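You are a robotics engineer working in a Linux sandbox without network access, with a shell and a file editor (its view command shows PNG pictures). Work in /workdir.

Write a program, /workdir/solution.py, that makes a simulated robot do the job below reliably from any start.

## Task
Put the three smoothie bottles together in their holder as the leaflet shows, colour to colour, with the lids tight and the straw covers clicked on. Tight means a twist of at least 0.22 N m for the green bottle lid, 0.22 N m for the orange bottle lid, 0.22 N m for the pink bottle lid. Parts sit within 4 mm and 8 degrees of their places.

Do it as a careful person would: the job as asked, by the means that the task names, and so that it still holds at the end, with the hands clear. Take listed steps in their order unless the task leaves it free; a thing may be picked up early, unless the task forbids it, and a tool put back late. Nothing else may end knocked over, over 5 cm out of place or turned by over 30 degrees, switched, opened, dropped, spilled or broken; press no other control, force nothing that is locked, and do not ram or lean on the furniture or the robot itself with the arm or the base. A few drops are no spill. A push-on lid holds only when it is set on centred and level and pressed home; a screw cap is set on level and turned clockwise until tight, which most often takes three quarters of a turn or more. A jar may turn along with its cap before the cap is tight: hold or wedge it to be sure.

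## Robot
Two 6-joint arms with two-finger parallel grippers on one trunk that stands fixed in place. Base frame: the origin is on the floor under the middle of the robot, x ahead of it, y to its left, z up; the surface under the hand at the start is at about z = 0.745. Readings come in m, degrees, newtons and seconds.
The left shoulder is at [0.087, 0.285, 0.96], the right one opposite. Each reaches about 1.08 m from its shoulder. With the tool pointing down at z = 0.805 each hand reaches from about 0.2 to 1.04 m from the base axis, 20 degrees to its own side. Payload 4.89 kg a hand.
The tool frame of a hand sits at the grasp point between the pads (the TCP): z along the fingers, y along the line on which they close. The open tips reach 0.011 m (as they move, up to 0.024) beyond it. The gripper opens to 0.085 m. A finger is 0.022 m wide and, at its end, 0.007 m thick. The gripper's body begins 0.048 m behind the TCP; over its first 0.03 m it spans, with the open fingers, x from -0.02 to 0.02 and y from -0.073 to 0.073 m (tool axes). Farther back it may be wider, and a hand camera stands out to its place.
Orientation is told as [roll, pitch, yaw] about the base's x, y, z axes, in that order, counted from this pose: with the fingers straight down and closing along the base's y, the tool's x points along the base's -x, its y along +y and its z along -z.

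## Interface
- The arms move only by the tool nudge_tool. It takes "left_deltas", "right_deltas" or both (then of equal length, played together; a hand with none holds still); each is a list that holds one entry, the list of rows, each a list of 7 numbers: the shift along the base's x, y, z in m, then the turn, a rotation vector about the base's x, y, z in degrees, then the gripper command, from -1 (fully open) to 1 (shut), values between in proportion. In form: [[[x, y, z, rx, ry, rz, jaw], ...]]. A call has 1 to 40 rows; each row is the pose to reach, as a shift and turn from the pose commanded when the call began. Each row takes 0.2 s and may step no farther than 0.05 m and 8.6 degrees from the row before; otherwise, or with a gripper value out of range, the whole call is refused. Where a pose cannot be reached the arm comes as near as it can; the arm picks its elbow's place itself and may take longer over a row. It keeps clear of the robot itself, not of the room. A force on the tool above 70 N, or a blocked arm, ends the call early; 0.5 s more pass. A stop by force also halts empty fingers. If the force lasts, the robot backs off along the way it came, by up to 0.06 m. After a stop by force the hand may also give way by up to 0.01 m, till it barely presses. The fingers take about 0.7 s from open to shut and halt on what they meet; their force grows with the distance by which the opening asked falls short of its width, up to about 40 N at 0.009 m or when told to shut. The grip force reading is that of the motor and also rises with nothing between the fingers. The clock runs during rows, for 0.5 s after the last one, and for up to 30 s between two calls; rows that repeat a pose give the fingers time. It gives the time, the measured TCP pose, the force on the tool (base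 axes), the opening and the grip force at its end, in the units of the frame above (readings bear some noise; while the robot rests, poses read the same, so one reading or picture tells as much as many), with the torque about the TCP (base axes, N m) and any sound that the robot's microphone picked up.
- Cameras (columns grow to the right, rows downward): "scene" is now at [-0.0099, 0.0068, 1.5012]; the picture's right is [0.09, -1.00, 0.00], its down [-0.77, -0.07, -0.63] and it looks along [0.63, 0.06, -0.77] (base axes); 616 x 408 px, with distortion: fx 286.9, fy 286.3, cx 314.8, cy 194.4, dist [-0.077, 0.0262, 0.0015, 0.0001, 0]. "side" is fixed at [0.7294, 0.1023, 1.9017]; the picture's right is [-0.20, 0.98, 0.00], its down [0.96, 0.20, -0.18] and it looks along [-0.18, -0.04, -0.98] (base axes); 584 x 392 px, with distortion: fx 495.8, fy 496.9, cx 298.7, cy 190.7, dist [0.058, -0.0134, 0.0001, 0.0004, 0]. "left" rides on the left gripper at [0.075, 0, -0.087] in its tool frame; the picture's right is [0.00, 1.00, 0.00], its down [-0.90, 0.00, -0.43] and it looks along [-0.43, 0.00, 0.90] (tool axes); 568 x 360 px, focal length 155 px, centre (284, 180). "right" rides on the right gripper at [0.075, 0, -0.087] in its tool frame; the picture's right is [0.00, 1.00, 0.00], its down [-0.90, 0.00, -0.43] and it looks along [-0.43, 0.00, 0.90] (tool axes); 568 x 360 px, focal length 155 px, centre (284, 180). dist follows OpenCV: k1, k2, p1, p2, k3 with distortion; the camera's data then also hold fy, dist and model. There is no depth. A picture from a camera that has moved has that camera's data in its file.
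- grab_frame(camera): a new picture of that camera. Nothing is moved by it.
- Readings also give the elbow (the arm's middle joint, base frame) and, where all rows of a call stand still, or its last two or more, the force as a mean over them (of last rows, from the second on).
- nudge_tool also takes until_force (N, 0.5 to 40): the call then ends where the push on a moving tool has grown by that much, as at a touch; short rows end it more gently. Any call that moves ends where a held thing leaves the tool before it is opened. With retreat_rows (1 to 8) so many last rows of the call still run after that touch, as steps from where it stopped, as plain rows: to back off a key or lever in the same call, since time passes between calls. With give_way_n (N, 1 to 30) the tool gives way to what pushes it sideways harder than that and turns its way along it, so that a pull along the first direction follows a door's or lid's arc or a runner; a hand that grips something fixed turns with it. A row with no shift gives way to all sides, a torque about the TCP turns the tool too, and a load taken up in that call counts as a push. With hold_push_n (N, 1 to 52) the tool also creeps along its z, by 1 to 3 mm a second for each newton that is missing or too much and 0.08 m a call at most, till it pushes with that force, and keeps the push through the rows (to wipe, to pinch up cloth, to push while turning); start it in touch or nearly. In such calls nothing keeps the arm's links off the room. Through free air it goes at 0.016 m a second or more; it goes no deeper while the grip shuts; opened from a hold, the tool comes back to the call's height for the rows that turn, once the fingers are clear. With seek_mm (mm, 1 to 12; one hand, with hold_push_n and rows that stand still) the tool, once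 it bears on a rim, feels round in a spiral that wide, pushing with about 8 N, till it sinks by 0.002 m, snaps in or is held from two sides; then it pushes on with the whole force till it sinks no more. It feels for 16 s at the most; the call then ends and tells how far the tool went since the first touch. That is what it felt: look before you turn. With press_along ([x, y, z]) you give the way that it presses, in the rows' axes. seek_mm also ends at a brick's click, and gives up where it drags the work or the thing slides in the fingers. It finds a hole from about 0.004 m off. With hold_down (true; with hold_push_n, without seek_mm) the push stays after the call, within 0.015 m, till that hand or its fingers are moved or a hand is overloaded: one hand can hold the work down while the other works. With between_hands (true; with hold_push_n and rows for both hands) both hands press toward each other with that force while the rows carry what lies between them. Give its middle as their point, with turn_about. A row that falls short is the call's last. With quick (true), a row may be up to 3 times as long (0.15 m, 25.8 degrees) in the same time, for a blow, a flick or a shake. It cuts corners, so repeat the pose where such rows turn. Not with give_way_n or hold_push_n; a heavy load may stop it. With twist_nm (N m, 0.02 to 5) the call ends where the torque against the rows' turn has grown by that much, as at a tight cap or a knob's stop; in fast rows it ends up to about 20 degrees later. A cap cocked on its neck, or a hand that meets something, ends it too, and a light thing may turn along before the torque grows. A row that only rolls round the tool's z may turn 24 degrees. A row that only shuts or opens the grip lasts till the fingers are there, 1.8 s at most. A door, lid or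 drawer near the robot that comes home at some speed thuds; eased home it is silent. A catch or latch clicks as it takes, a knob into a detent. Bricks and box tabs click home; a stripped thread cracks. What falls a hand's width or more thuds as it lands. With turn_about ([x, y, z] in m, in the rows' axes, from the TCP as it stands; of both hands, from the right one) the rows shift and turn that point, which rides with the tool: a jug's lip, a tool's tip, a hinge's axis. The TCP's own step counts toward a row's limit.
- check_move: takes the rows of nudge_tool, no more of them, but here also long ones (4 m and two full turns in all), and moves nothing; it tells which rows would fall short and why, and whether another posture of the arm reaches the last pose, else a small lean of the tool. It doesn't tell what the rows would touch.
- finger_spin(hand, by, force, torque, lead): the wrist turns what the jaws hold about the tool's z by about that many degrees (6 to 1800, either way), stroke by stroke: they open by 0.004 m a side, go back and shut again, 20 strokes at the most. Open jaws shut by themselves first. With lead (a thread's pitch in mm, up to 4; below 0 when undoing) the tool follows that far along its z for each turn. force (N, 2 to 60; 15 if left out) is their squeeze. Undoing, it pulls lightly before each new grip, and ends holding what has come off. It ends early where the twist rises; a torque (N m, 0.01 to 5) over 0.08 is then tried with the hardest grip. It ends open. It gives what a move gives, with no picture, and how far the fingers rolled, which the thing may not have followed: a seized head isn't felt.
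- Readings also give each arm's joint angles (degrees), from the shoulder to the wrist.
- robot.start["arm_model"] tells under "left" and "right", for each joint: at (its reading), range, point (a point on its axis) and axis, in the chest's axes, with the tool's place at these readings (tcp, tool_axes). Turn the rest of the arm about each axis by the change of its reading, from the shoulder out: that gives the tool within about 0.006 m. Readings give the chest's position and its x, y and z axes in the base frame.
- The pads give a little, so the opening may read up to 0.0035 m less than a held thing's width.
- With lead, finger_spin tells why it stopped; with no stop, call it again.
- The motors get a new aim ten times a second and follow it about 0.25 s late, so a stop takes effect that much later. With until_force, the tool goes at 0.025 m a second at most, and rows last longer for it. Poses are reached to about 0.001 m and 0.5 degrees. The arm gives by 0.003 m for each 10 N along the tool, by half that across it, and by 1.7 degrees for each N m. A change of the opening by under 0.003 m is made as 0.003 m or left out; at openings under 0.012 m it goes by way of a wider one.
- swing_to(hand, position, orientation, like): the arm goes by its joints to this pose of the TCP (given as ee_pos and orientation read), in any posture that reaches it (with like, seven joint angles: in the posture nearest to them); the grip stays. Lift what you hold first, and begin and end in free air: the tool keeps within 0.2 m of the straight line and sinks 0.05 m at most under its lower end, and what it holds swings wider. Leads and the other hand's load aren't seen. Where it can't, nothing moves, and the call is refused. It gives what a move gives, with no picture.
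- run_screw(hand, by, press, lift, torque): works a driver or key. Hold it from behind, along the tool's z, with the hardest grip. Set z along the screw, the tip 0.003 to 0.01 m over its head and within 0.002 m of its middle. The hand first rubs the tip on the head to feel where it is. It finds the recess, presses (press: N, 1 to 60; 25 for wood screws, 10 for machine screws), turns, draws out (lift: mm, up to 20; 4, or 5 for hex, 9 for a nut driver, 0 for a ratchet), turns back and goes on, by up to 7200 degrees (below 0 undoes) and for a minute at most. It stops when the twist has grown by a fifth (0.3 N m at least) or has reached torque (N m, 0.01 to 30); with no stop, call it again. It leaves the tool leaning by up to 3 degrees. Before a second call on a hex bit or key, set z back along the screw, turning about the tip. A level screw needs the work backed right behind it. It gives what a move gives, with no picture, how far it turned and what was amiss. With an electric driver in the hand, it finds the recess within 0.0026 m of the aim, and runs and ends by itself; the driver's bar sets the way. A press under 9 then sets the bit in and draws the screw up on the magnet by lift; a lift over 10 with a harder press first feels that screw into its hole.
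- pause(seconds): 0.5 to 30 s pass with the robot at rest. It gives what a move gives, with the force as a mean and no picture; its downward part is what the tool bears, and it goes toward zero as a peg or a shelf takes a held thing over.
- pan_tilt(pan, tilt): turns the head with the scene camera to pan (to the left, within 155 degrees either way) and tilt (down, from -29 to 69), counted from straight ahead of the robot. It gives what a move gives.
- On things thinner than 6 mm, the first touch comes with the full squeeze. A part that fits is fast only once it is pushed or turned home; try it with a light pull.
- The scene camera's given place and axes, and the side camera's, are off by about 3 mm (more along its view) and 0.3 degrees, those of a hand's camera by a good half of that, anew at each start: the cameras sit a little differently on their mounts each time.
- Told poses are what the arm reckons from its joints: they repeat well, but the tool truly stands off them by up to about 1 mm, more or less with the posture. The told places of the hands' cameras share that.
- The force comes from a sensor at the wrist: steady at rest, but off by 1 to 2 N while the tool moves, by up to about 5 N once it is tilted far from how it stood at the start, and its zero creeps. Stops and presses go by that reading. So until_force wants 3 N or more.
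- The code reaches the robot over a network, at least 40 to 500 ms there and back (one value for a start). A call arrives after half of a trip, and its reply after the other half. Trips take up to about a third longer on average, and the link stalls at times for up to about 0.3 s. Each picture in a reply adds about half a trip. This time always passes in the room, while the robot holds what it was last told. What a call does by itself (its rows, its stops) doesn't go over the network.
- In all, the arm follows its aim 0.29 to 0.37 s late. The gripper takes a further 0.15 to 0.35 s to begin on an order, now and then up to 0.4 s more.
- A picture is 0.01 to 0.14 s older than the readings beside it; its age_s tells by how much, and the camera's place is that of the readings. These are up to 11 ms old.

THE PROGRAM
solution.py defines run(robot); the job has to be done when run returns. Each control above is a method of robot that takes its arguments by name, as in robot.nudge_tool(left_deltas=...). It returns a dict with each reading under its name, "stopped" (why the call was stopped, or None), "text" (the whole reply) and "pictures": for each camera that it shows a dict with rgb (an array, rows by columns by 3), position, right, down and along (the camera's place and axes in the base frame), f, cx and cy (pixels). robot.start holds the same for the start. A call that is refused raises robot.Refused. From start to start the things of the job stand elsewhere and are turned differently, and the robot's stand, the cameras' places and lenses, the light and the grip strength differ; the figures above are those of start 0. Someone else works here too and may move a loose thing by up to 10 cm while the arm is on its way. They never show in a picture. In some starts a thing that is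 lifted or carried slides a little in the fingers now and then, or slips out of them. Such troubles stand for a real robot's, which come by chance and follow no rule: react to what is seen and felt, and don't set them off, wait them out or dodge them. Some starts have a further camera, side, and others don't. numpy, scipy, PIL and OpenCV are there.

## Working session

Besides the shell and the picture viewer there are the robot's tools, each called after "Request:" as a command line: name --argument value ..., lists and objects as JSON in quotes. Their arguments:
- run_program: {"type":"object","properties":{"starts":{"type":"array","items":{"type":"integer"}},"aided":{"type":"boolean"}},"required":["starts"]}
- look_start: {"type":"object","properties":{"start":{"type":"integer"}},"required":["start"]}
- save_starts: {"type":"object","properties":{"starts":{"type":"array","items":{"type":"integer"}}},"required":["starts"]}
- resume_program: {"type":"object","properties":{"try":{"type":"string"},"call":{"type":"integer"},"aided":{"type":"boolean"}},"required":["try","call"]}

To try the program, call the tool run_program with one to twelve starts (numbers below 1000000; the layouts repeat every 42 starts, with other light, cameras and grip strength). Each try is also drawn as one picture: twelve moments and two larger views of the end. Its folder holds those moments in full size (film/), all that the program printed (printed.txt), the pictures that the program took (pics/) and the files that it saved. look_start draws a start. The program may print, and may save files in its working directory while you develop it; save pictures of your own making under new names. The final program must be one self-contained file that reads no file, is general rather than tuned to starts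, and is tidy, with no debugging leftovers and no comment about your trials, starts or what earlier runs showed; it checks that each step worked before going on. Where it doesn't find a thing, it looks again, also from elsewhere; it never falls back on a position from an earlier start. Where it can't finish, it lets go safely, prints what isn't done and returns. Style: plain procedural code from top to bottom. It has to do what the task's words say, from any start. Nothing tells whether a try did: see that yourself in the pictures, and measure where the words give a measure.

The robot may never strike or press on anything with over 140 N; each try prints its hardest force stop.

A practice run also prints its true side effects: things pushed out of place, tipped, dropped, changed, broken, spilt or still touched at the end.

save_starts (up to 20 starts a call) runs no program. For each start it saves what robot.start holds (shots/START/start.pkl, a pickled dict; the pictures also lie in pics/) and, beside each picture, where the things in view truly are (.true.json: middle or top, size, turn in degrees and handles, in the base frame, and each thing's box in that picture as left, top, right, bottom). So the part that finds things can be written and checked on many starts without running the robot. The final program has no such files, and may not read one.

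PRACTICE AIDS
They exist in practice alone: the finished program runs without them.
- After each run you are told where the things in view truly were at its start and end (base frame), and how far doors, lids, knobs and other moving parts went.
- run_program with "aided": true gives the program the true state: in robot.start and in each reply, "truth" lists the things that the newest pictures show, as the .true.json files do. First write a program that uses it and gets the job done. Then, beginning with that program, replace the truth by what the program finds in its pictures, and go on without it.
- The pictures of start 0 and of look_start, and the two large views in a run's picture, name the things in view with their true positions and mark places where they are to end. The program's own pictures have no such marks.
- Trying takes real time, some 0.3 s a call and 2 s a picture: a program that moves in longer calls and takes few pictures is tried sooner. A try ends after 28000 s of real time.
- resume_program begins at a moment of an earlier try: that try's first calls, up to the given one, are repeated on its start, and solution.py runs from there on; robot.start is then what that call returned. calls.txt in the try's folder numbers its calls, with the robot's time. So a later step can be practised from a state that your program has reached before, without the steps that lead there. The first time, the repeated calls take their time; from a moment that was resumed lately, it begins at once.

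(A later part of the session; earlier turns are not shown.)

```bash
cd /workdir && cat src/e_work.py | sed -n 1,420p
```

```text
# ---------------------------------------------------------------- planning grasps

# Where a part is gripped: the point on its axis, and how far the finger tips go beyond that point.
GRIP = {"bottle": (0.012, 0.010), "strainer": (0.011, 0.006), "lid": (-0.005, 0.006),
        "straw": (0.064, 0.006), "cover": (0.002, 0.005)}
# The same, and the width there, for the bottle's neck and the strainer's basket.
SLIM = {"bottle": (0.054, 0.008, 0.044), "strainer": (-0.009, 0.006, 0.034)}
LYING = {"bottle": 90, "strainer": 79, "lid": 90, "straw": 90, "cover": 90}  # the lean of a part on its side
ROOM = 0.0025  # the least gap between the hand and anything else


def grasp_at(t, point, beyond, z, y, width):
    """A tool pose with the finger tips so far beyond a point, and the part in the tool's axes."""
    R = frame(z, y)
    p = point + (beyond - tip_reach(width)) * z
    load = moved(t, R.T @ (t.p - p), R.T @ t.R)
    load.width = width
    return Record(p=p, R=R, load=load, narrowest=width, worth=0, deeper=0)


def side_grasps(t, pitches, shifts=(0,), slim=False):
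    """Grasps across a part's axis, with the fingers pitched from that axis and shifted along it."""
    axis = t.R[:, 2]
    if t.kind == "bottle" and not slim:
        closings = [y for y in t.R.T[:2] if abs(y[2]) < 0.4]
    elif abs(axis[2]) > 0.99:
        closings = [unit(np.cross(axis, level(a))) for a in range(0, 180, 15)]
    else:
        swings = (0, -30, 30, -60, 60, 90) if abs(axis[2]) > 0.8 else (0, -15, 15, -30, 30)
        closings = [turn(axis, a) @ unit(np.cross(UP, axis)) for a in swings]
    slim |= t.kind == "strainer" and tilt(t) > 115
    along, beyond, width = SLIM[t.kind] if slim else (*GRIP[t.kind], WIDTH[t.kind])
    for y, pitch, shift in product(closings, np.radians(pitches), shifts):
        upper = np.cross(y, axis) * (1 if np.cross(y, axis)[2] >= 0 else -1)
        z = -axis * np.cos(pitch) - upper * np.sin(pitch)
        for side in (1, -1) if z[2] < -0.45 else ():
            yield grasp_at(t, t.p + (along + shift) * axis, beyond, z, side * y, width)


def end_grasps(t):
    """Grasps of a short part that lies: on its two ends or askew, and off its middle if need be."""
    if abs(t.R[2, 2]) > 0.4:
        return
    for skew, lean, offset, beyond, side in product(
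            (0, 20, -20, 40, -40, 60, -60), (0, 20, -20, 40, -40), (0, 0.005, -0.005), (0.004, -0.002), (1, -1)):
        y = turn(UP, skew) @ t.R[:, 2]
        width = np.abs(level(skew)[:2]) @ (HEIGHT[t.kind], WIDTH[t.kind])
        point = t.p + offset * np.cross(UP, y)
        grasp = grasp_at(t, point, beyond, -turn(y, lean) @ frame(y, UP)[:, 1], side * y, width)
        grasp.narrowest = min(HEIGHT[t.kind], WIDTH[t.kind])
        grasp.worth = 0.5 * beyond - 0.3 * abs(offset) - 1e-4 * abs(skew)
        yield grasp


def straw_grasps(t, places=(0.07, 0.055, 0.04, 0.02), pitches=(0, 30, 45, 60)):
    """Grasps of a straw toward either end, with a corner of the pads just beyond its axis.

    One that leans may be taken from any side. One that lies may be taken askew, as the fingers will turn it.
    """
    turns = [(0, a / 2) if abs(t.R[2, 2]) < 0.1 else (a, 0) for a in (0, 30, -30, 60, -60)]
    for end, along, pitch, (swing, skew), side in product((1, -1), places, pitches, turns, (1, -1)):
        R = turn(UP, skew) @ (t.R * (1, end, end))
        axis, point = R[:, 2], t.p + end * along * t.R[:, 2]
        y = turn(axis, swing) @ level(heading(axis) + 90)
        z = turn(y, -pitch) @ -axis
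        cosine, sine, _ = level(pitch)
        if z[2] < -0.45:
            beyond = (0.001 - 0.011 * cosine) / sine if pitch else GRIP["straw"][1]
            grasp = grasp_at(moved(t, point - along * axis, R), point, beyond, z, side * y, WIDTH["straw"])
            grasp.deeper = 0.006 if pitch else 0
            grasp.worth = 1e-4 * (min(pitch, 50) - abs(skew)) - 0.1 * abs(along - 0.045) - 0.002 * (along > 0.06)
            yield grasp


def fitting_grasps(t):
    """The grasps with which a part can go straight to its seat."""
    return side_grasps(t, (0,)) if tilt(t) < 8 else straw_grasps(t) if t.kind == "straw" else ()


def leaning(load, tool, lean):
    """The nearest turn of a held part at which its axis leans so much."""
    R = tool @ load.R
    now = angle_between(R[:, 2], UP)
    side = -tool[:, 2] if now > 165 else tool[:, 2] if now < 1 < lean else R[:, 2]
    return turn(unit(np.cross(UP, side)), lean - now) @ R


def can_rest(grasp, lean):
    """Whether the hand stays clear of a surface on which it sets its load down with this lean."""
    load = grasp.load
    R = leaning(load, grasp.R, lean)
    up = (R @ load.R.T)[2]
    spheres = hand_spheres(load.width)
    lowest = ((spheres[:, :3] - load.p) @ up - spheres[:, 3]).min()
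    return up[2] < -0.3 and lowest > (surface_points(load) @ R[2]).min() + ROOM


def rightings(t):
    """The leans to which a part may be turned next on its way to standing, each with the grasps for that."""
    lean = tilt(t)
    pitches = range(-60, 61, 15) if lean < 45 else lean - np.array([30, 38, 45, 52, 60])
    grasps = [*side_grasps(t, pitches, (0.004 if t.kind == "lid" else 0,))]
    goals = (0,) if lean < 115 else (30, LYING[t.kind])
    return [(goal, [grasp for grasp in grasps if can_rest(grasp, goal)]) for goal in goals]


def way_out(R):
    """The steepest way on which open fingers leave what is between them."""
    return unit(UP - R[2, 1] * R[:, 1])


def with_room(hand, t, grasps):
    """Those of the grasps that the hand has room for, each with its opening and its worth."""
    for grasp in grasps:
        p, R, width = grasp.p, grasp.R, grasp.load.width
        shut = clearance(hand, single(p, R), width, skip=[t])
        for spare in (0.016, 0.008) if shut >= ROOM else ():
            way_in = stretch(hand, (p + 0.07 * way_out(R), R), (p, R), 0.01)
            gap = min(shut, clearance(hand, way_in, width + spare, skip=[t]))
            if gap >= ROOM and clearance(hand, way_in, width + spare) > 0.002:
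                slant = angle_between(R[:, 2], -UP) + angle_between(grasp.load.R[:, 2], -UP)
                roll = abs(wrist_roll(hand, p, R) - wrist_roll(hand, *state.aim[hand]))
                grasp.opening = width + spare
                grasp.hover = p + (0.05 if t.kind == "bottle" else 0.035) * way_out(R)
                grasp.worth += min(gap, 0.008) + 0.3 * spare - 0.01 * abs(R[2, 1]) - 5e-5 * slant - 1e-5 * roll
                yield grasp
                break


def best_grasps(hand, t, grasps):
    """The few best grasps that the hand can get to."""
    ranked = sorted(with_room(hand, t, grasps), key=lambda grasp: -grasp.worth)
    return (grasp for grasp in ranked[:8] if route(hand, state.aim[hand], (grasp.hover, grasp.R), grasp.opening))


def holding_pose(load, p, R):
    """The tool's pose that brings what it holds to this pose."""
    tool = R @ load.R.T
    return p - tool @ load.p, tool


def free_spots(hand, t):
    """Level places for a part within a hand's reach, with room round them, the handiest first."""
    board = state.board
    points = corners(np.arange(-0.08, 0.15, 0.02), np.arange(-0.52, 0.53, 0.02), (0,))
    edge = np.abs((np.abs(points[:, :2]) - board.boxes[0, 3:5]).max(1))
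    points = points[edge > WIDTH[t.kind] / 2 + 0.015] + board.p + 0.03 * UP
    down = rolled_frame(hand, points, np.tile(-UP, (len(points), 1)), np.zeros(len(points)))
    points = points[arm_spheres(hand, points + 0.15 * UP, down)[2]]
    others = [other for other in state.things if other is not board and other is not t]
    room = np.min([distance_to(other, points) for other in others], 0) - WIDTH[t.kind] / 2
    room = np.minimum(room, distance_to(state.holder, points) - 0.05)
    worth = np.minimum(room, 0.07) - 0.15 * np.linalg.norm((points - t.p)[:, :2], axis=1)
    spots = []
    for i in np.argsort(-worth):
        if room[i] > 0.025 and len(spots) < 8 and all(np.linalg.norm(points[i] - spot) > 0.05 for spot in spots):
            spots.append(points[i])
    return spots


def leads_on(hand, t, placed):
    """Whether the hand would have room to go on with a part, if it were placed so."""
    things = state.things
    state.things = [other for other in things if other is not t] + [placed]
    grasps = fitting_grasps(placed) if tilt(placed) < 8 or t.kind == "straw" else rightings(placed)[-1][1]
    possible = any(grasp.worth > 0.002 for grasp in with_room(hand, placed, grasps))
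    state.things = things
    return possible


def room_to_rest(hand, t, load, p, R):
    """Whether the hand can come down to a pose with its load, open there and leave."""
    wide = load.width + 0.016
    way_down = stretch(hand, (p + 0.10 * way_out(R), R), (p + 0.013 * UP, R), 0.02)
    return (clearance(hand, single(p, R), load.width, skip=[t]) > ROOM
            and clearance(hand, way_down, wide, skip=[t]) > 0.015
            and clearance(hand, single(p + 0.02 * UP, R), wide, load, [t]) > 0.015)


def resting_pose(hand, t, load, start, lean):
    """A tool pose that sets a load down with this lean, where the work on it can go on."""
    R = leaning(load, start[1], lean)
    for spot in free_spots(hand, t):
        if abs(lean - tilt(t)) < 20 < lean and np.linalg.norm((spot - t.p)[:2]) < 0.06:
            continue
        places = [rested(moved(load, spot, turn(UP, yaw) @ R)) for yaw in range(0, 360, 20)]
        poses = [holding_pose(load, placed.p, placed.R) for placed in places]
        poses.sort(key=lambda pose: angle_between(pose[1][:, 2], start[1][:, 2]) + 0.3 * abs(wrist_roll(hand, *pose)))
        for p, tool in islice((pose for pose in poses if room_to_rest(hand, t, load, *pose)), 4):
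            if (leads_on(hand, t, moved(load, p + tool @ load.p, tool @ load.R))
                    and route(hand, start, (p + lift_for(t) * UP, tool), load.width, load, [t])):
                return p, tool
    return None


def shifting_grasps(t):
    """Ways to stand a part up, or else to lay it where there is more room: each a lean and its grasps."""
    if t.kind == "straw":
        return [(LYING[t.kind], straw_grasps(t, (0.07, 0.045, 0.02, -0.02, -0.045, -0.07), (45, 60, 75, 90)))]
    options = rightings(t)
    if tilt(t) > 45:
        lean = LYING[t.kind] if tilt(t) < 115 else tilt(t)
        shifts = {"bottle": (0, -0.03, -0.055), "cover": (0, 0.01, -0.01)}.get(t.kind, (0,))
        pitches = tilt(t) + np.array([-20, 0, 20, 40, -40])
        last_resort = side_grasps(t, pitches, slim=True) if t.kind == "bottle" else end_grasps(t)
        options += [(lean, side_grasps(t, pitches, shifts)), (lean, last_resort)]
    return options


def plan_shift(hand, t):
    """A grasp and a resting pose that bring a part nearer to being fitted."""
    for lean, grasps in shifting_grasps(t):
        for grasp in best_grasps(hand, t, grasps):
            rest = resting_pose(hand, t, grasp.load, (grasp.p + lift_for(t) * UP, grasp.R), lean)
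            if rest:
                return grasp, rest
    return None


def free_fall(load):
    """How far over its seat a straw is, when the fingers that hold it come to the lid."""
    lowest = ((hand_spheres(load.width)[:, :3] - load.p) @ load.R[:, 2]).min()
    return max(ENTRY["straw"] - SEAT["straw"] - lowest, 0) if load.kind == "straw" else 0


def seat_turn(hand, load, colour):
    """The best turn at which the hand can bring its load to its seat."""
    seat = seated(load.kind, colour)
    stack = [t for t in state.things if np.linalg.norm((t.p - seat.p)[:2]) < 0.02 and t is not state.holder]
    found = []
    for yaw in (90, -90, 0, 180) if load.kind == "bottle" else range(0, 360, 15):
        R = turn(UP, yaw) @ seat.R
        p, tool = holding_pose(load, seat.p + free_fall(load) * UP, R)
        gap = clearance(hand, single(p, tool), load.width + 0.014, skip=stack)
        high = p + (HEIGHT[load.kind] + 0.03) * UP
        if gap > ROOM and clearance(hand, single(high - tool[:, 0] * CAMERA[0], tool), 0.03, skip=stack) > ROOM:
            roll = abs(wrist_roll(hand, p, tool) - wrist_roll(hand, *state.aim[hand]))
            found.append((min(gap, 0.015) - 1e-5 * roll - 0.003 * tool[0, 0], R))
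    return max(found, key=lambda item: item[0])[1] if found else None


def over_seat(load, middle, R):
    """The tool's pose that holds a part well over the rim of its seat."""
    return holding_pose(load, at_height(middle, TABLE_Z + ENTRY[load.kind] + HEIGHT[load.kind] / 2 + 0.034), R)


def plan_fit(hand, t, colour):
    """A grasp with which a part can be fitted as it is."""
    for grasp in best_grasps(hand, t, fitting_grasps(t)):
        load, lifted = grasp.load, (grasp.p + lift_for(t) * UP, grasp.R)
        R = seat_turn(hand, load, colour)
        if R is not None and route(hand, lifted, over_seat(load, seated(t.kind, colour).p, R), load.width, load, [t]):
            return grasp
    return None


def has_room(t, things):
    """Whether a hand would have room to take a part, if it were among these things."""
    known, state.things = state.things, things
    free = any(plan_shift(hand, t) for hand in HANDS)
    state.things = known
    return free


def hemmed_in(t):
    """Whether the parts that are fitted before it will leave no room to take this one."""
    earlier = KINDS[:KINDS.index(t.kind)]
    stacks = [seated(kind, colour) for kind in (*earlier, t.kind) for colour in COLOURS]
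    for stack in stacks:
        stack.boxes = stack.boxes + (0, 0, 0, 0.006, 0.006, 0.006, 0)
    return not has_room(t, [other for other in state.things if other.kind not in earlier] + stacks)


def in_the_way(t):
    """The loose part to take away first, if loose parts are what leaves no room to take this one."""
    near = [other for other in loose() if other is not t and distance_to(other, t.p) < 0.12]
    if near and has_room(t, [other for other in state.things if not any(other is one for one in near)]):
        return min(near, key=lambda other: distance_to(other, t.p))
    return None


# ---------------------------------------------------------------- taking and setting down

def feel_down(hand, depth, slow=(), up=UP):
    """Go down until something is touched, slowly over the given stretches. Tells whether it was."""
    p, R = state.aim[hand]
    steps = [0.0]
    while steps[-1] < depth:
        near = any(low - 0.004 <= steps[-1] <= high for low, high in slow)
        steps.append(min(depth, steps[-1] + (0.002 if near else 0.005)))
    return follow(hand, (p - np.outer(steps[1:], up), np.array([R] * (len(steps) - 1))), until_force=4)


def held_thing(hand):
    p, R = tool_pose(hand)
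    load = state.load[hand]
    return moved(load, p + R @ load.p, R @ load.R)


def seen_in_hand(hand, view):
    """The held part as the view shows it, in the tool's axes."""
    t = held_thing(hand)
    p, R = view.tool
    fit = refine(t, [view], (0.003, 0, 0), (0, 4, 0), axes=frame(t.p - view.p, R[:, 1]))
    return moved(fit, R.T @ (fit.p - p), R.T @ fit.R)


def gripping(hand, width):
    return abs(reading(hand, "opening") - width + 0.001) < 0.0035


def check_grip(hand):
    load = state.load[hand]
    if not gripping(hand, load.width):
        raise Setback(f"the {load.kind} has slipped")


def check_load(hand, view):
    """Make sure that the held part sits in the fingers as it did when it was gripped."""
    check_grip(hand)
    if state.load[hand].kind == "straw":
        return
    then, now = state.first_seen, seen_in_hand(hand, view)
    slide = np.linalg.norm(now.p - then.p + MARK[now.kind] * (now.R[:, 2] - then.R[:, 2]))
    swing = angle_between(now.R[:, 2], then.R[:, 2])
    note("in hand", now.kind, round(slide * 1000, 1), round(swing, 1), round(now.share, 2))
    if max(slide / 0.0025, swing / 10) * state.strictness ** 2 > (1.5 if now.kind == "cover" else 1):
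        raise Setback(f"the {now.kind} has slid in the fingers")


def grip(hand, t, grasp):
    """Close the fingers on a part, after a last look whether it is still there."""
    way_down = stretch(hand, (grasp.hover + 0.1 * UP, grasp.R), (grasp.hover, grasp.R), 0.01)
    roomy = clearance(hand, way_down, FULL_OPEN) > 0.008 and way_to(hand, grasp.hover, grasp.R)
    state.jaw[hand] = FULL_OPEN if roomy else grasp.opening
    travel(hand, grasp.hover, grasp.R)
    fit = refine(t, [take_view(hand)], (0.003, 0.003, 0), 0, 8)
    note("before grasp", t.kind, (fit.p - t.p).round(4) * 1000, round(fit.share, 2), "lean", round(angle_between(grasp.R[:, 2], -UP)), grasp.opening)
    if plainness(fit) < 0.5 or np.linalg.norm(fit.p - t.p) * state.strictness > 0.007:
        raise Setback(f"the {t.kind} has moved")
    set_jaws(hand, grasp.opening)
    depth = np.linalg.norm(grasp.hover - grasp.p)
    if feel_down(hand, depth + grasp.deeper, [(depth, 1)] if grasp.deeper else (), way_out(grasp.R)):
        if tool_pose(hand)[0][2] > grasp.p[2] + 0.002:
            raise Setback(f"the fingers met something on their way to the {t.kind}")
        ease_off(hand)
    set_jaws(hand, 0)
    note("gripped", t.kind, reading(hand, "opening"), reading(hand, "grasp_force"), reading(hand, "ft_force"))
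    width = np.clip(reading(hand, "opening") + 0.001, grasp.narrowest, grasp.load.width)
    if not gripping(hand, width):
        t.put_off += 1
        if t.put_off > 1:
            doubt(t)
        set_jaws(hand, grasp.opening)
        raise Setback(f"the fingers did not get the {t.kind}")
    p, R = tool_pose(hand)
    offset = R.T @ (grasp.p + grasp.R @ grasp.load.p - p)
    offset[1] = grasp.load.p[1]
    slant = turn((0, 1, 0), turn_vector(R.T @ grasp.R)[1])
    state.load[hand] = moved(grasp.load, offset, slant @ grasp.load.R)
    state.load[hand].width, state.taken_from = width, (p, R)
    forget(t)


def lift_for(t):
    """How far a part is lifted to be clear of where it rests."""
    return {"straw": 0.07, "bottle": 0.045}.get(t.kind, 0.025)


def take(hand, t, grasp):
    """Grip a part and lift it clear."""
    grip(hand, t, grasp)
    state.first_seen = seen_in_hand(hand, take_view(hand))
    rise(hand, lift_for(t))
    check_grip(hand)


def let_go(hand):
    """Open the fingers and draw them up, clear of the part. Gives the part as it was left."""
    t = held_thing(hand)
    state.load[hand] = None
    state.things.append(t)
    set_jaws(hand, t.width + 0.014)
    p, R = state.aim[hand]
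    rise(hand, max(highest_z(t) + 0.04 - p[2], 0.03), way_out(R))
    set_jaws(hand, FULL_OPEN)
    return t


def set_down(hand, p, R):
    """Bring the held part to a resting pose, feel for the table and leave it there."""
    travel(hand, p + lift_for(state.load[hand]) * UP, R)
    for _ in range(2):
        over = tool_pose(hand)[0][2] - p[2]
        if over > 0.006:
            feel_down(hand, over + 0.012, ((over - 0.01, 1),))
    if not holding(hand):
        raise Setback(f"the {state.load[hand].kind} has slipped")
    note("set down", round((tool_pose(hand)[0][2] - p[2]) * 1000, 1))
    t = let_go(hand)
    t.p = rested(t).p


def holding(hand):
    return state.load[hand] and reading(hand, "opening") > 0.003


def put_away(hand):
    """Set down whatever the hand still holds, at worst right where it is, and bring the hand into free air."""
    if holding(hand):
        t = held_thing(hand)
        leans = () if t.kind == "straw" else (0, LYING[t.kind])
        rests = (resting_pose(hand, t, state.load[hand], state.aim[hand], lean) for lean in leans)
        try:
            set_down(hand, *next(filter(None, rests), state.taken_from))
        except Setback:
            if holding(hand):
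                feel_down(hand, 0.3)
                let_go(hand)
    if state.load[hand]:
```

```bash
cd /workdir && cat src/e_work.py | sed -n 420,750p
```

```text
    if state.load[hand]:
        note("LOST", state.load[hand].kind, held_thing(hand).p.round(3))
        state.load[hand], state.lost = None, True
    if clearance(hand, single(*state.aim[hand]), state.jaw[hand]) < 0.015:
        rise(hand, 0.06)
    state.jaw[hand] = FULL_OPEN


# ---------------------------------------------------------------- fitting

# How high over the table the rim is that a part goes into or over.
ENTRY = {"bottle": 0.062, "strainer": 0.141, "lid": 0.149, "straw": 0.166, "cover": 0.189}
# How far over its seat a part may be when a light push takes it no farther.
SLACK = {"bottle": 0.012, "strainer": 0.009, "lid": 0.011, "straw": 0.025, "cover": 0.008}
# Where a part is tried, in mm along the tool's x and y, one after the other.
PECKS = [(0, 0), (1.5, 0), (-1.5, 0), (0, 1.4), (0, -1.4), (3, 0), (-3, 0), (1.5, 1.5), (-1.5, -1.5),
         (1.5, -1.5), (-1.5, 1.5), (4.5, 0), (-4.5, 0), (0, 2.8), (0, -2.8), (6.5, 0), (-6.5, 0)]
THREAD = 550  # how far a lid turns from set on to tight
PITCH = 0.004
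TIGHT = 0.35  # N m
PUSH = 20  # N on a lid while it is turned
GIVE = 0.0005  # how far the arm is strained for each newton of push


def aim(hand, colour):
    """Look at the seat from straight above. Gives its middle and the turn for the held part."""
    load = state.load[hand]
    for _ in range(3):
        R = seat_turn(hand, load, colour)
        if R is None:
            raise Setback(f"the {hand} hand has no room at the {colour} pocket")
        face = seated(top_face(colour), colour)
        tool = frame(-UP, R @ load.R[1])
        travel(hand, *overhead_pose(hand, at_height(face.p, TABLE_Z + ENTRY[load.kind]), tool))
        view = take_view(hand)
        check_load(hand, view)
        if follow_holder([view], False):
            fit = refine(seated(face.kind, colour), [view], (0.002, 0.002, 0), (0, 0, face.kind == "pocket"))
            note("aim", load.kind, fit.p.round(4), round(fit.share, 2), ((fit.p - face.p) * 1000).round(1), round(heading(fit.R[:, 0]) - heading(face.R[:, 0]), 1))
            if plainness(fit) > 0.7 and np.linalg.norm(fit.p - face.p) < 0.006:
                return fit.p, fit.R @ face.R.T @ R
        spots = state.holder.p + corners((0.07,), (-0.06, 0.06), (0,))
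        follow_holder([view] + [view for spot in spots for view in look_from_above(hand, spot, 0)], True)
    raise Setback(f"the seat for the {load.kind} is not to be seen")


def bring_over(hand, p, R):
    """Bring the held part's lower end to a point, and make good what the arm is off by."""
    load = state.load[hand]
    half = HEIGHT[load.kind] / 2
    go_straight(hand, *holding_pose(load, p + half * UP, R))
    for _ in range(2):
        t = held_thing(hand)
        miss = (p - t.p + half * t.R[:, 2]) * (1, 1, 0)
        if np.linalg.norm(miss) < 0.0005:
            return
        go_straight(hand, state.aim[hand][0] + 0.7 * miss)


def lower_in(hand, middle, R):
    """Lower the held part into its seat, trying round about if it meets a rim."""
    load = state.load[hand]
    margin = 0.025 if load.kind == "straw" else 0.006
    start = at_height(middle, TABLE_Z + ENTRY[load.kind] + margin)
    seat_z = TABLE_Z + SEAT[load.kind] + free_fall(load)
    tool = frame(-UP, R @ load.R[1])
    travel(hand, *over_seat(load, middle, R))
    if load.kind != "cover":
        check_load(hand, take_view(hand))
    for x, y in PECKS:
        bring_over(hand, start + tool @ (x, y, 0) / 1000, R)
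        check_grip(hand)
        depth = held_thing(hand).p[2] - seat_z
        feel_down(hand, depth + 0.004, ((0, margin + 0.005), (depth - SLACK[load.kind], 1)))
        check_grip(hand)
        over = held_thing(hand).p[2] - seat_z
        note("lowered", load.kind, (x, y), bool(state.reply["stopped"]), round(over * 1000, 1), reading(hand, "ft_force"))
        if over < SLACK[load.kind]:
            return
        rise(hand, depth - over)
    raise Setback(f"the {load.kind} does not go in")


def press(hand, force, angles, **options):
    """Press down while the tool rolls clockwise through these angles. Gives how far it rolled."""
    axis = state.aim[hand][1][:, 2]
    before = wrist_roll(hand, *tool_pose(hand))
    send(hand, [(0, 0, 0, *(axis * a)) for a in angles], hold_push_n=force, **options)
    state.aim[hand] = tool_pose(hand)
    note("press", force, round(wrist_roll(hand, *tool_pose(hand)) - before), round(held_thing(hand).p[2], 4), reading(hand, "ft_force"), reading(hand, "ft_torque"))
    return wrist_roll(hand, *state.aim[hand]) - before


def ease_off(hand):
    push = reading(hand, "ft_force")[2]
    if push > 4:
        rise(hand, GIVE * push)


def grip_anew(hand, middle, turned, roll):
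    """Let go of a lid that has been turned so far, roll the wrist to a new angle and grip it again."""
    load = state.load[hand]
    ease_off(hand)
    set_jaws(hand, load.width + 0.010)
    rise(hand, 0.002)
    height = TABLE_Z + SEAT["lid"] + max(THREAD - turned, 0) / 360 * PITCH
    p = at_height(middle, height + GRIP["lid"][0] - GRIP["lid"][1] + tip_reach(load.width))
    now = wrist_roll(hand, *state.aim[hand])
    go_straight(hand, p, rolled_frame(hand, p, -UP, now))
    angles = np.linspace(0, np.clip(roll - now, -240, 240), 13)[1:]
    p, R = state.aim[hand]
    send(hand, [(0, 0, 0, *(R[:, 2] * a)) for a in angles])
    state.aim[hand] = p, turn(R[:, 2], angles[-1]) @ R
    set_jaws(hand, 0)
    load.p, load.R = np.array([0, 0, p[2] - height]), TOOL_DOWN
    check_grip(hand)


def tighten(hand, zero):
    """Turn the lid on in small steps. Tells whether it comes to bear the twist at a standstill."""
    for _ in range(10):
        press(hand, PUSH, (0, 0, 2, 2, 2))
        if reading(hand, "ft_torque")[2] - zero > TIGHT:
            return True
    return False


def screw_on(hand, middle, turned):
    """Turn a lid down stroke by stroke and tighten it. The push keeps the holder from turning along."""
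    zero = reading(hand, "ft_torque")[2]
    for _ in range(8):
        if wrist_roll(hand, *state.aim[hand]) > 90:
            grip_anew(hand, middle, turned, -140)
        roll = wrist_roll(hand, *state.aim[hand])
        angles = [0]
        while angles[-1] < min(230, 130 - roll):
            angles.append(angles[-1] + (4 if abs(turned + angles[-1] - THREAD) < 30 else 12))
        turned += press(hand, PUSH, angles, twist_nm=0.15)
        check_grip(hand)
        if "torque" in str(state.reply["stopped"]):
            if turned < THREAD / 2:
                press(hand, 3, np.linspace(0, max(-165 - wrist_roll(hand, *state.aim[hand]), -240), 21))
                raise Setback("the lid is cocked")
            if tighten(hand, zero):
                return
    raise Setback("the lid finds no thread")


def click_on(hand):
    """Press the cover home. Tells whether it was heard to click."""
    for force in (20, 32):
        press(hand, force, [0] * 10)
        if state.clicked:
            break
    return state.clicked


def mark_fitted(t, colour):
    seat = seated(t.kind, colour)
    t.p, t.R, t.home = seat.p, seat.R, colour


def shows_on_seat(face, views, shift, swing):
    """Whether the views show the face of a seated part where it should be. A straw has play in its lid."""
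    straw = face.kind == "straw end"
    fit = refine(face, views, shift * np.array([1, 1, not straw]), 0 if straw else swing)
    note("at seat", face.kind, len(views), ((fit.p - face.p) * 1000).round(1), round(tilt(fit), 1), round(fit.share, 2))
    return plainness(fit) > 1 and np.linalg.norm(fit.p - face.p) < (0.007 if straw else 0.0045) and tilt(fit) < 8


def look_at_seat(hand, kind, colour):
    """Look from all round whether a part is on its seat. Gives that and the views."""
    views = views_round(hand, seated(FACE[kind], colour))
    if not views:
        raise Setback(f"the {colour} pocket can't be seen from two sides")
    follow_holder(views, True)
    return shows_on_seat(seated(FACE[kind], colour), views, 0.003, 4), views


def finish(hand, colour, middle, turned=0):
    """Fasten the held part on its seat and let go. Unless it was felt or heard to go home, look if it has."""
    load = state.load[hand]
    try:
        if load.kind == "lid":
            screw_on(hand, middle, turned)
        if load.kind == "lid" or load.kind == "cover" and click_on(hand):
            load.home = colour
    finally:
        ease_off(hand)
        t = let_go(hand)
    face = seated(FACE[t.kind], colour)
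    face.p[:2] = middle[:2]
    if not (t.home or t.kind != "cover" and shows_on_seat(face, [take_view(hand)], (0.003, 0.003, 0), 0)
            or look_at_seat(hand, t.kind, colour)[0]):
        raise Setback(f"the {t.kind} does not sit in its place")
    mark_fitted(t, colour)


def on_seat(t, colour):
    miss = t.p - seated(t.kind, colour).p
    return np.linalg.norm(miss[:2]) < 0.005 and -0.004 < miss[2] < SLACK[t.kind] and tilt(t) < 8


def next_step(t, colour):
    """Fit a part if it can be taken from above, or else bring it nearer to that."""
    for hand in HANDS if 2 * t.p[1] + state.holder.p[1] > 0 else HANDS[::-1]:
        park(other_hand(hand))
        if not study(hand, t):
            continue
        if colour and on_seat(t, colour) and t.kind not in ("lid", "cover"):
            return mark_fitted(t, colour)
        state.clicked = False
        grasp = plan_fit(hand, t, colour) if colour else None
        if grasp and on_seat(t, colour):
            grip(hand, t, grasp)
            return finish(hand, colour, t.p, max(THREAD - (t.p[2] - TABLE_Z - SEAT["lid"]) / PITCH * 360, 0))
        if grasp:
            take(hand, t, grasp)
            middle, R = aim(hand, colour)
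            lower_in(hand, middle, R)
            return finish(hand, colour, middle)
        plan = plan_shift(hand, t)
        if plan:
            take(hand, t, plan[0])
            return set_down(hand, *plan[1])
    neighbour = colour and in_the_way(t)
    if neighbour:
        return next_step(neighbour, None)
    t.put_off += 1
    raise Setback(f"there is no room to take the {t.kind}")


# ---------------------------------------------------------------- the job

def survey():
    find_holder()
    views = overview(0, 0)
    find_furniture(views)
    find_parts(views, missing())


def search_again(kind, colour):
    """Look over the table anew, from other places, and on and round the seat of the part whose turn it is."""
    count = state.searches = state.searches + 1
    doubted = state.doubted if count % 3 else ()
    views = overview((0, 70, -70)[count % 3], (0.04, -0.04)[count % 2])
    follow_holder(views, True)
    keep_track(views, loose())
    state.lost = False
    t = seated(kind, colour)
    if (kind, t.colour) in missing():
        hand = HANDS[int(t.p[1] < 0)]
        park(other_hand(hand))
        there, close_views = look_at_seat(hand, kind, colour)
        views += close_views
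        if there:
            state.things.append(t)
            t.home = None if kind in ("lid", "cover") else colour
    for search in (candidates, perched_candidates):
        find_parts(views, missing(), doubted, search)
    if not (loose(kind, colour) or t.home):
        raise Setback(f"a {kind} is not to be found")


def advance(kind, colour):
    """Do the next thing that brings a part of this kind to the pocket of this colour."""
    seat = seated(kind, colour)
    if state.lost or not loose(kind, colour):
        search_again(kind, colour)
    else:
        next_step(min(loose(kind, colour), key=lambda t: (t.put_off, np.linalg.norm(t.p - seat.p))), colour)


def attempt(step, *arguments):
    """Try a step from a clean start. Tells whether it went through."""
    try:
        for hand in HANDS:
            put_away(hand)
        step(*arguments)
        return True
    except Setback as setback:
        note("SETBACK", step.__name__, *[a for a in arguments if isinstance(a, str)], setback, "|", state.reply["stopped"])
        print(f"Setback at {state.reply['t']:.0f} s: {setback}.")
        return False


def assemble(last, trouble):
    """Fit all parts up to those of one kind, in order, turning to the pocket that has given least trouble."""
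    while True:
        steps = [(kind, colour) for kind, colour in product(KINDS[:KINDS.index(last) + 1], COLOURS)
                 if not fitted(kind, colour) and all(trouble[other, colour] < 10 for other in KINDS)]
        if not steps:
            break
        step = min(steps, key=lambda step: (KINDS.index(step[0]), trouble[step] // 3))
        state.strictness = max(1 - 0.08 * trouble[step], 0.6)
        trouble[step] += 0.4 if attempt(advance, *step) else 1
    state.strictness = 1.0


def make_room(kind):
    """Take the parts for later steps away from where they would be hemmed in."""
    for t in loose():
        if (t.kind in KINDS[KINDS.index(kind) + 1:] and t.kind != "straw" and any(t is other for other in state.things)
                and distance_to(state.holder, t.p) < 0.15 and hemmed_in(t)):
            note("hemmed in", t.kind, t.colour)
            attempt(next_step, t, None)


def run(robot):
    wake(robot)
    if not any(attempt(survey) for _ in range(2)):
        print("Nothing is done: the holder was not found.")
        return
    for hand in HANDS[::-1]:
        any(attempt(calibrate, hand) for _ in range(3))
    trouble = dict.fromkeys(product(KINDS, COLOURS), 0)
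    for kind in KINDS:
        make_room(kind)
        assemble(kind, trouble)
    for hand in HANDS:
        attempt(park, hand)
    for kind in KINDS:
        for colour in COLOURS:
            if not fitted(kind, colour):
                print(f"Not done: the {kind} at the {colour} pocket.")
```

```bash
cd /workdir && cat src/d_look.py; cat src/a_head.py
```

```text
# ---------------------------------------------------------------- looking round

# The share of its outlines that a thing has to show, to count as seen.
SHOWING = {"bottle": 0.22, "strainer": 0.33, "lid": 0.50, "straw": 0.30, "cover": 0.40,
           "holder": 0.20, "pocket": 0.30, "neck": 0.35, "flange": 0.45, "straw end": 0.45}
# The face that a seated part shows from above.
FACE = {"bottle": "neck", "strainer": "flange", "lid": "lid", "straw": "straw end", "cover": "cover"}


def take_view(hand):
    picture = state.robot.grab_frame(camera=hand)["pictures"][hand]
    return make_view(hand, picture, tool_pose(hand), reading(hand, "opening"))


def plainness(fit):
    """Above 1 if a fit counts as seen. Less is asked of it after each setback."""
    against_lid = fit.kind == "cover" and fit.p[2] > TABLE_Z + SEAT["lid"]
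    return fit.share / (SHOWING[fit.kind] * state.strictness * (0.7 if against_lid else 1))


def loose(kind=None, colour=None):
    """The known parts that are not yet fitted."""
    return [t for t in state.things if t.kind in HEIGHT and not t.home and kind in (None, t.kind)
            and (colour is None or t.colour in (None, colour))]


def fitted(kind, colour):
    return any(t.kind == kind and t.home == colour for t in state.things)


def seated(kind, colour):
    """A part, or one of its faces, as it sits when it is home."""
    place = state.holder.p + state.holder.R @ POCKETS[colour]
    return thing(kind, at_height(place, TABLE_Z + SEAT[kind]), state.holder.R, colour if kind in PAINTED else None)


def top_face(colour):
    return next((FACE[kind] for kind in ("lid", "strainer", "bottle") if fitted(kind, colour)), "pocket")


def forget(t):
    state.things = [other for other in state.things if other is not t]


def doubt(t):
    """Forget a part, and be wary of seeing it at that place again."""
    forget(t)
    state.doubted.append(t)


def overlaps(t):
    """Whether a part would be inside of another thing. Only a straw goes into the stand."""
    points = 0.7 * surface_points(t) @ t.R.T + t.p
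    others = [other for other in state.things if other is not state.board
              and not (t.kind == "straw" and other is state.stand)]
    return any(distance_to(other, points).min() < -0.0045 for other in others)


def believed(fit):
    """A fitted pose, put straight and on the table where it nearly is so."""
    if tilt(fit) < (3 if fit.kind == "straw" else 8):
        fit = moved(fit, fit.p, frame(UP, fit.R[:, 1]))
    elif fit.kind == "straw" and abs(tilt(fit) - 90) < 3.5:
        fit = moved(fit, fit.p, frame(level(heading(fit.R[:, 2])), fit.R[:, 1]))
    resting = rested(fit)
    return resting if -0.006 < resting.p[2] - fit.p[2] < 0.008 else fit


def look_from_above(hand, p, yaw):
    """A view from high up, in a list that is empty if the arm can't get there."""
    pose = at_height(p, TABLE_Z + 0.355), tool_down(yaw)
    if not way_to(hand, *pose):
        return []
    travel(hand, *pose)
    return [take_view(hand)]


def overview(yaw, shift):
    """Views of the whole table from both hands."""
    views = []
    for hand in HANDS:
        park(other_hand(hand))
        for x, y in ((0, 0.40), (0.17, 0.40), (0.17, 0.12), (0, 0.12)):
            p = state.board.p + (x - 0.045, SIDE[hand] * (y + shift), 0)
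            views += look_from_above(hand, np.minimum(p, (0.75, 1, 1)), yaw)
    if len(views) < 3:
        raise Setback("the table can't be looked over")
    return views


def find_holder():
    """Find the holder, and with it the table and the board that it stands on."""
    state.things = [thing("robot", (0, 0, 0))]
    park("right")
    guess = thing("holder", (0.55, 0, TABLE_Z + SEAT["holder"]), colour=("pocket",) * 3)
    views = []
    for x, y in ((0.62, 0.10), (0.48, 0.0), (0.70, 0.25), (0.55, -0.15)):
        views += look_from_above("left", (x, y), 0)
        holder = find_holder_near(guess, views, 0.25, 12)
        if plainness(holder) > 2:
            break
    else:
        raise Setback("the holder is not to be seen")
    x, y = holder.p[:2]
    state.holder = holder
    state.board = thing("board", (x + 0.045, y, TABLE_Z + 0.006))
    state.table = (x - 0.17, y - 0.78), (x + 0.62, y + 0.78)
    state.things += [holder, state.board, thing("wall", (x, y - 0.88, 1)),
                     thing("wall", (x + 0.70, y, 1), turn(UP, 90))]


def find_furniture(views):
    """Find the leaflet and the stand with its straws, both behind the holder."""
    behind = at_height(state.holder.p, TABLE_Z)
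    state.leaflet = find_flat(thing("leaflet", behind + (0.35, 0, 0.1325)), views, (0.08, 0.2, 0), 10, 0.02)
    stand = thing("stand", behind + (0.145, 0, 0.0345))
    stand = find_flat(stand, best_views(stand.p, views, 4), (0.04, 0.04, 0), 2, 0.004)
    state.stand = stand
    state.things += [state.leaflet, stand]
    state.things += [thing("straw", stand.p + stand.R @ place) for place in STRAW_PLACES]


def missing():
    """The parts whose places are not known, each as kind and colour."""
    wanted = [(kind, colour if kind in PAINTED else None) for kind in HEIGHT for colour in COLOURS]
    for t in state.things + list(state.load.values()):
        if t and (t.kind, t.colour) in wanted:
            wanted.remove((t.kind, t.colour))
    return wanted


def find_parts(views, wanted, doubted=(), search=candidates):
    """Add the wanted parts that the views show, the plainest first, but none at a doubted place."""
    fits = [believed(fit) for kind, colour in dict.fromkeys(wanted)
            for fit in (straw_candidates(views) if kind == "straw" else search(kind, colour, views))]
    for fit in sorted(fits, key=lambda fit: fit.merit / 100 if fit.kind == "straw" else plainness(fit), reverse=True):
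        taken = any(t.kind == fit.kind and np.linalg.norm(t.p - fit.p) < 0.02 for t in (*doubted, *state.things))
        if (fit.kind, fit.colour) in wanted and plainness(fit) > 0.95 and not taken and not overlaps(fit):
            note("found", fit.kind, fit.colour, fit.p.round(3), round(tilt(fit)), round(fit.share, 2), search.__name__)
            state.things.append(fit)
            wanted.remove((fit.kind, fit.colour))


def keep_track(views, parts):
    """Correct the poses of parts that these views show, and find those that have been moved."""
    gone = []
    for t in parts:
        near = [view for view in best_views(t.p, views, 4) if in_sight(t, t.p, view.p)]
        if t.kind != "straw" and len(near) >= 3:
            fit = believed(refine(t, [*unhidden(t, near)], 0.004, 6, 8))
            if plainness(fit) > 0.95:
                t.p, t.R = fit.p, fit.R
            elif plainness(fit) < 0.5:
                note("gone", t.kind, t.colour, t.p.round(3), round(fit.share, 2))
                forget(t)
                gone.append((t.kind, t.colour))
    find_parts(views, gone)


def follow_holder(views, widely):
    """Find the holder anew and take all that is fitted along with it. Tells whether it was seen."""
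    holder = state.holder
    holder.colour = tuple(map(top_face, COLOURS))
    fit = refine(holder, views, (0.004, 0.004, 0), (0, 0, 2))
    if widely and plainness(fit) < 1.5:
        fit = max(fit, find_holder_near(holder, views, 0.12, 40), key=plainness)
    note("holder", ((fit.p - holder.p) * 1000).round(1), round(heading(fit.R[:, 0]), 1), round(fit.share, 2))
    if plainness(fit) < 1:
        return False
    holder.p, holder.R = fit.p, fit.R
    for t in state.things:
        if t.home:
            t.p, t.R = seated(t.kind, t.home).p, holder.R
    return True


def in_sight(t, point, camera):
    ray = chain(point, camera, 30, 0)[3:, :3]
    return all(distance_to(other, ray).min() > 0.002 for other in state.things
               if other is not t and other.kind != "straw")


def view_pose(hand, t, point, azimuth, slopes):
    """The nearest free pose from which the camera sees a point from about this side."""
    lowest = TABLE_Z + (0.17 if loose("bottle") else 0)
    for slope, height, side in product(slopes, (0.16, 0.20, 0.24, 0.29, 0.35), azimuth + np.array([0, -20, 20])):
        camera = point + height * (UP + slope * level(side))
        R = turn(level(side + 90), max(np.degrees(np.arctan(slope)) - 29, 0)) @ tool_down(side + 180)
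        p = camera - R @ CAMERA
        if p[2] > lowest and clearance(hand, single(p, R), FULL_OPEN) >= 0.02 and in_sight(t, point, camera):
            return p, R
    return None


def views_round(hand, t):
    """Close views of a part from all round, or from the near side if it is far off. At least two, or none."""
    point = t.p + t.R[:, 2] * (0.07 if t.kind == "straw" and not fallen_straw(t) else 0)
    first = heading(t.R[:, 2]) if tilt(t) > 45 else 45
    poses = [*filter(None, (view_pose(hand, t, point, first + a, (0.55, 0.25)) for a in (0, 90, 180, 270)))]
    if len(poses) < 2:
        first = heading(PIVOT[hand] - point)
        poses = [*filter(None, (view_pose(hand, t, point, first + a, (0.55, 1.2)) for a in (-55, 0, 55)))]
    poses.sort(key=lambda pose: wrist_roll(hand, *pose), reverse=bool(wrist_roll(hand, *state.aim[hand]) > 0))
    views = []
    for pose in poses if len(poses) >= 2 else ():
        if way_to(hand, *pose):
            travel(hand, *pose)
            views.append(take_view(hand))
    return views if len(views) >= 2 else []


def study(hand, t):
    """Measure a loose part from all round, and its neighbours with it. Tells whether this hand could."""
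    views = views_round(hand, t)
    if not views:
        return False
    if t.kind == "straw" and tilt(t) < 1:
        seen = refine(t, views, (0.004, 0.004, 0.002), 1.5)
    elif t.kind == "straw":
        seen = find_straw_near(t, [*unhidden(t, views)])
    else:
        seen = find_near(t.kind, t.colour, t.p + MARK[t.kind] * t.R[:, 2], [*unhidden(t, views)], 0.006, [t])
    fit = believed(seen)
    note("studied", t.kind, t.colour, hand, len(views), fit.p.round(4), round(tilt(fit)), round(fit.share, 2), "dz", round((seen.p[2] - fit.p[2]) * 1000, 1))
    others = [other for other in loose() if other is not t and np.linalg.norm(other.p - t.p) < 0.25]
    if plainness(fit) < 0.9:
        doubt(t)
        keep_track(views, others)
        find_parts(views, [(t.kind, t.colour)], [t])
        raise Setback(f"the {t.kind} is not where it was")
    if t.kind != "straw" and len(views) == 4 and tilt(fit) < 1:
        state.camera_shift[hand][2] += 0.6 * (seen.p[2] - fit.p[2])  # a standing part shows the camera's true height
    t.p, t.R = fit.p, fit.R
    keep_track(views, others)
    return True


def overhead_pose(hand, point, R):
    """The lowest free pose with the camera straight over a point."""
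    load = state.load[hand]
    for height in np.arange(0.13, 0.38, 0.01):
        p = point + height * UP - R @ CAMERA
        if clearance(hand, single(p, R), load.width if load else FULL_OPEN, load) >= 0.03:
            return p, R
    raise Setback(f"the {hand} hand can't look from above")


def calibrate(hand):
    """Find where the hand's camera truly sits, from two opposite views of the holder's middle pocket."""
    park(other_hand(hand))
    seen = []
    for yaw in (-90, 90):
        travel(hand, *overhead_pose(hand, state.holder.p + 0.12 * UP, tool_down(yaw)))
        view = take_view(hand)
        if not follow_holder([view], True):
            raise Setback("the holder is not to be seen")
        seen.append(refine(seated("pocket", COLOURS[1]), [view], (0.002, 0.002, 0), (0, 0, 1)).p)
    shift = view.tool[1].T @ (seen[0] - seen[1]) / 2
    if np.linalg.norm(shift) > 0.007:
        raise Setback("the holder did not keep still")
    state.camera_shift[hand] += shift
    note('calibrated', hand, (shift * 1000).round(1), np.mean(seen, 0).round(4))
"""Put three smoothie bottles together in their holder, in the leaflet's order.

Bottles, strainers, lids, straws, covers. Each part is found with the hand cameras
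by fitting its shape to several pictures, is stood up first if it lies, and is then
taken from above and fitted. Every step is checked by touch and by sight.
Lengths are in metres and angles in degrees, unless a comment says otherwise.
"""
import re
from functools import lru_cache
from itertools import islice, product
from types import SimpleNamespace as Record

import cv2
import numpy as np
from scipy import ndimage
from scipy.spatial.transform import Rotation

HANDS = ("left", "right")
COLOURS = ("green", "orange", "pink")
KINDS = ("bottle", "strainer", "lid", "straw", "cover")
PAINTED = ("bottle", "lid", "cover")
UP = np.array([0.0, 0.0, 1.0])
TOOL_DOWN = np.diag([-1.0, 1.0, -1.0])
FULL_OPEN = 0.085
TABLE_Z = 0.745

# Each kind of thing as rounded boxes about its middle, in mm:
# middle x, y, z, half size x, y, z, and the radius of the upright edges.
SOLIDS = {
    "bottle": [(0, 0, -12, 27, 27, 50, 8), (0, 0, 50, 22, 22, 12, 22)],
    "strainer": [(0, 0, -4, 17, 17, 11, 17), (0, 0, 11, 21, 21, 4, 21)],
    "lid": [(0, 0, -5.75, 26, 26, 12.25, 26), (0, 0, 12, 9, 9, 6, 9)],
    "straw": [(0, 0, 0, 4, 4, 84, 4)],
    "cover": [(0, 0, 0, 13.5, 13.5, 22, 13.5)],
    "holder": [(0, 0, 0, 39, 124, 25, 0), (0, 0, 20, 31, 160, 8, 15)],
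    "stand": [(0, 0, 0, 21, 83, 22.5, 0)],
    "board": [(0, 0, 0, 160, 380, 6, 0)],
    "leaflet": [(0, 0, z, 96 * (0.59 - z / 265), 210, 22, 0) for z in range(-110, 111, 44)],
    "wall": [(0, 0, 0, 1500, 50, 1500, 0)],
    "robot": [(20, 0, 780, 150, 560, 30, 0), (0, 0, 1150, 130, 130, 370, 130)],
}
HEIGHT = {"bottle": 0.124, "strainer": 0.030, "lid": 0.036, "straw": 0.168, "cover": 0.044}
WIDTH = {"bottle": 0.054, "strainer": 0.042, "lid": 0.052, "straw": 0.008, "cover": 0.027}
POCKETS = dict(zip(COLOURS, np.array([(0, 0.085, 0), (0, 0, 0), (0, -0.085, 0)])))
# How high over the table the middle of each part is when it is home, and the faces that it is aimed at.
SEAT = {"bottle": 0.079, "strainer": 0.134, "lid": 0.1475, "straw": 0.105, "cover": 0.176,
        "holder": 0.037, "pocket": 0.062, "neck": 0.141, "flange": 0.149, "straw end": 0.177}
STRAW_PLACES = np.array([(0, y, 0.0615) for y in (0.055, 0, -0.055)])
CAMERA = np.array([0.075, 0.0, -0.087])

# The arms: first pivot, link lengths and the wrist's offset from the arm's plane.
PIVOT = {"left": np.array([0.06, 0.42, 0.96]), "right": np.array([0.06, -0.42, 0.96])}
SIDE = {"left": 1, "right": -1}
UPPER_ARM, FOREARM, WRIST_OFFSET, WRIST_LINK, TOOL_LENGTH = 0.425, 0.392, 0.134, 0.100, 0.242

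RANDOM = np.random.default_rng(0)

state = Record()


class Setback(Exception):
    """A step did not work out."""


# ---------------------------------------------------------------- geometry

def unit(v):
    return v / np.maximum(np.linalg.norm(v, axis=-1, keepdims=True), 1e-12)


def turn(axis, angle):
    return Rotation.from_rotvec(np.asarray(axis, float) * angle, degrees=True).as_matrix()


def turn_vector(R):
    return Rotation.from_matrix(R).as_rotvec(degrees=True)


def angle_between(a, b):
    return float(np.degrees(np.arctan2(np.linalg.norm(np.cross(a, b)), a @ b)))


def level(angle):
    """The level direction with this heading."""
    return np.array([np.cos(np.radians(angle)), np.sin(np.radians(angle)), 0.0])


def heading(v):
    return float(np.degrees(np.arctan2(v[1], v[0])))


def frame(z, y):
    """Axes with the given z and with y as near as can be to the given one."""
    z = unit(z)
    x = unit(np.cross(y, z))
    return np.column_stack([x, np.cross(z, x), z])


def tool_down(yaw):
    return turn(UP, yaw) @ TOOL_DOWN


def at_height(p, z):
    return np.array([p[0], p[1], z])


def thing(kind, p, R=np.eye(3), colour=None):
    """A thing at a pose. A part that has been fitted gets the colour of its pocket as its home."""
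    boxes = np.array(SOLIDS.get(kind, ())) / 1000
    return Record(kind=kind, colour=colour, p=np.array(p, float), R=R, boxes=boxes, home=None, put_off=0)


def moved(t, p, R):
    return Record(**{**vars(t), "p": p, "R": R})


def tilt(t):
    return angle_between(t.R[:, 2], UP)


def distance_to(t, points):
    """Signed distance of points from the surface of a thing."""
    local = (points - t.p) @ t.R
    nearest = np.inf
    for box in t.boxes:
        q = np.abs(local - box[:3]) - box[3:6]
        x, y, z = q[..., 0] + box[6], q[..., 1] + box[6], q[..., 2]
        r = np.hypot(np.maximum(x, 0), np.maximum(y, 0)) + np.minimum(np.maximum(x, y), 0) - box[6]
        d = np.hypot(np.maximum(r, 0), np.maximum(z, 0)) + np.minimum(np.maximum(r, z), 0)
        nearest = np.minimum(nearest, d)
    return nearest


def surface_points(t):
    """Points on the upright faces of a part, in its own axes."""
    points = []
    for box in t.boxes:
        ring = cross_section(box[3], box[6], 16)
        for z in np.linspace(-box[5], box[5], int(box[5] / 0.006) + 2):
            points.append(np.column_stack([ring, np.full(len(ring), z)]) + box[:3])
    return np.concatenate(points)


def cross_section(half, corner, count):
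    """Points round a square with rounded corners, which is a circle if corner equals half."""
    a = np.arange(count) * 2 * np.pi / count
    ray = np.column_stack([np.cos(a), np.sin(a)])
    big, small = np.abs(ray).max(1), np.abs(ray).min(1)
    flat = half - corner
    along = flat * (big + small)
    on_corner = along + np.sqrt(np.maximum(along ** 2 - 2 * flat ** 2 + corner ** 2, 0))
    return ray * np.where(half * small / big <= flat, half / big, on_corner)[:, None]


def highest_z(t):
    return float((surface_points(t) @ t.R[2]).max() + t.p[2])
```

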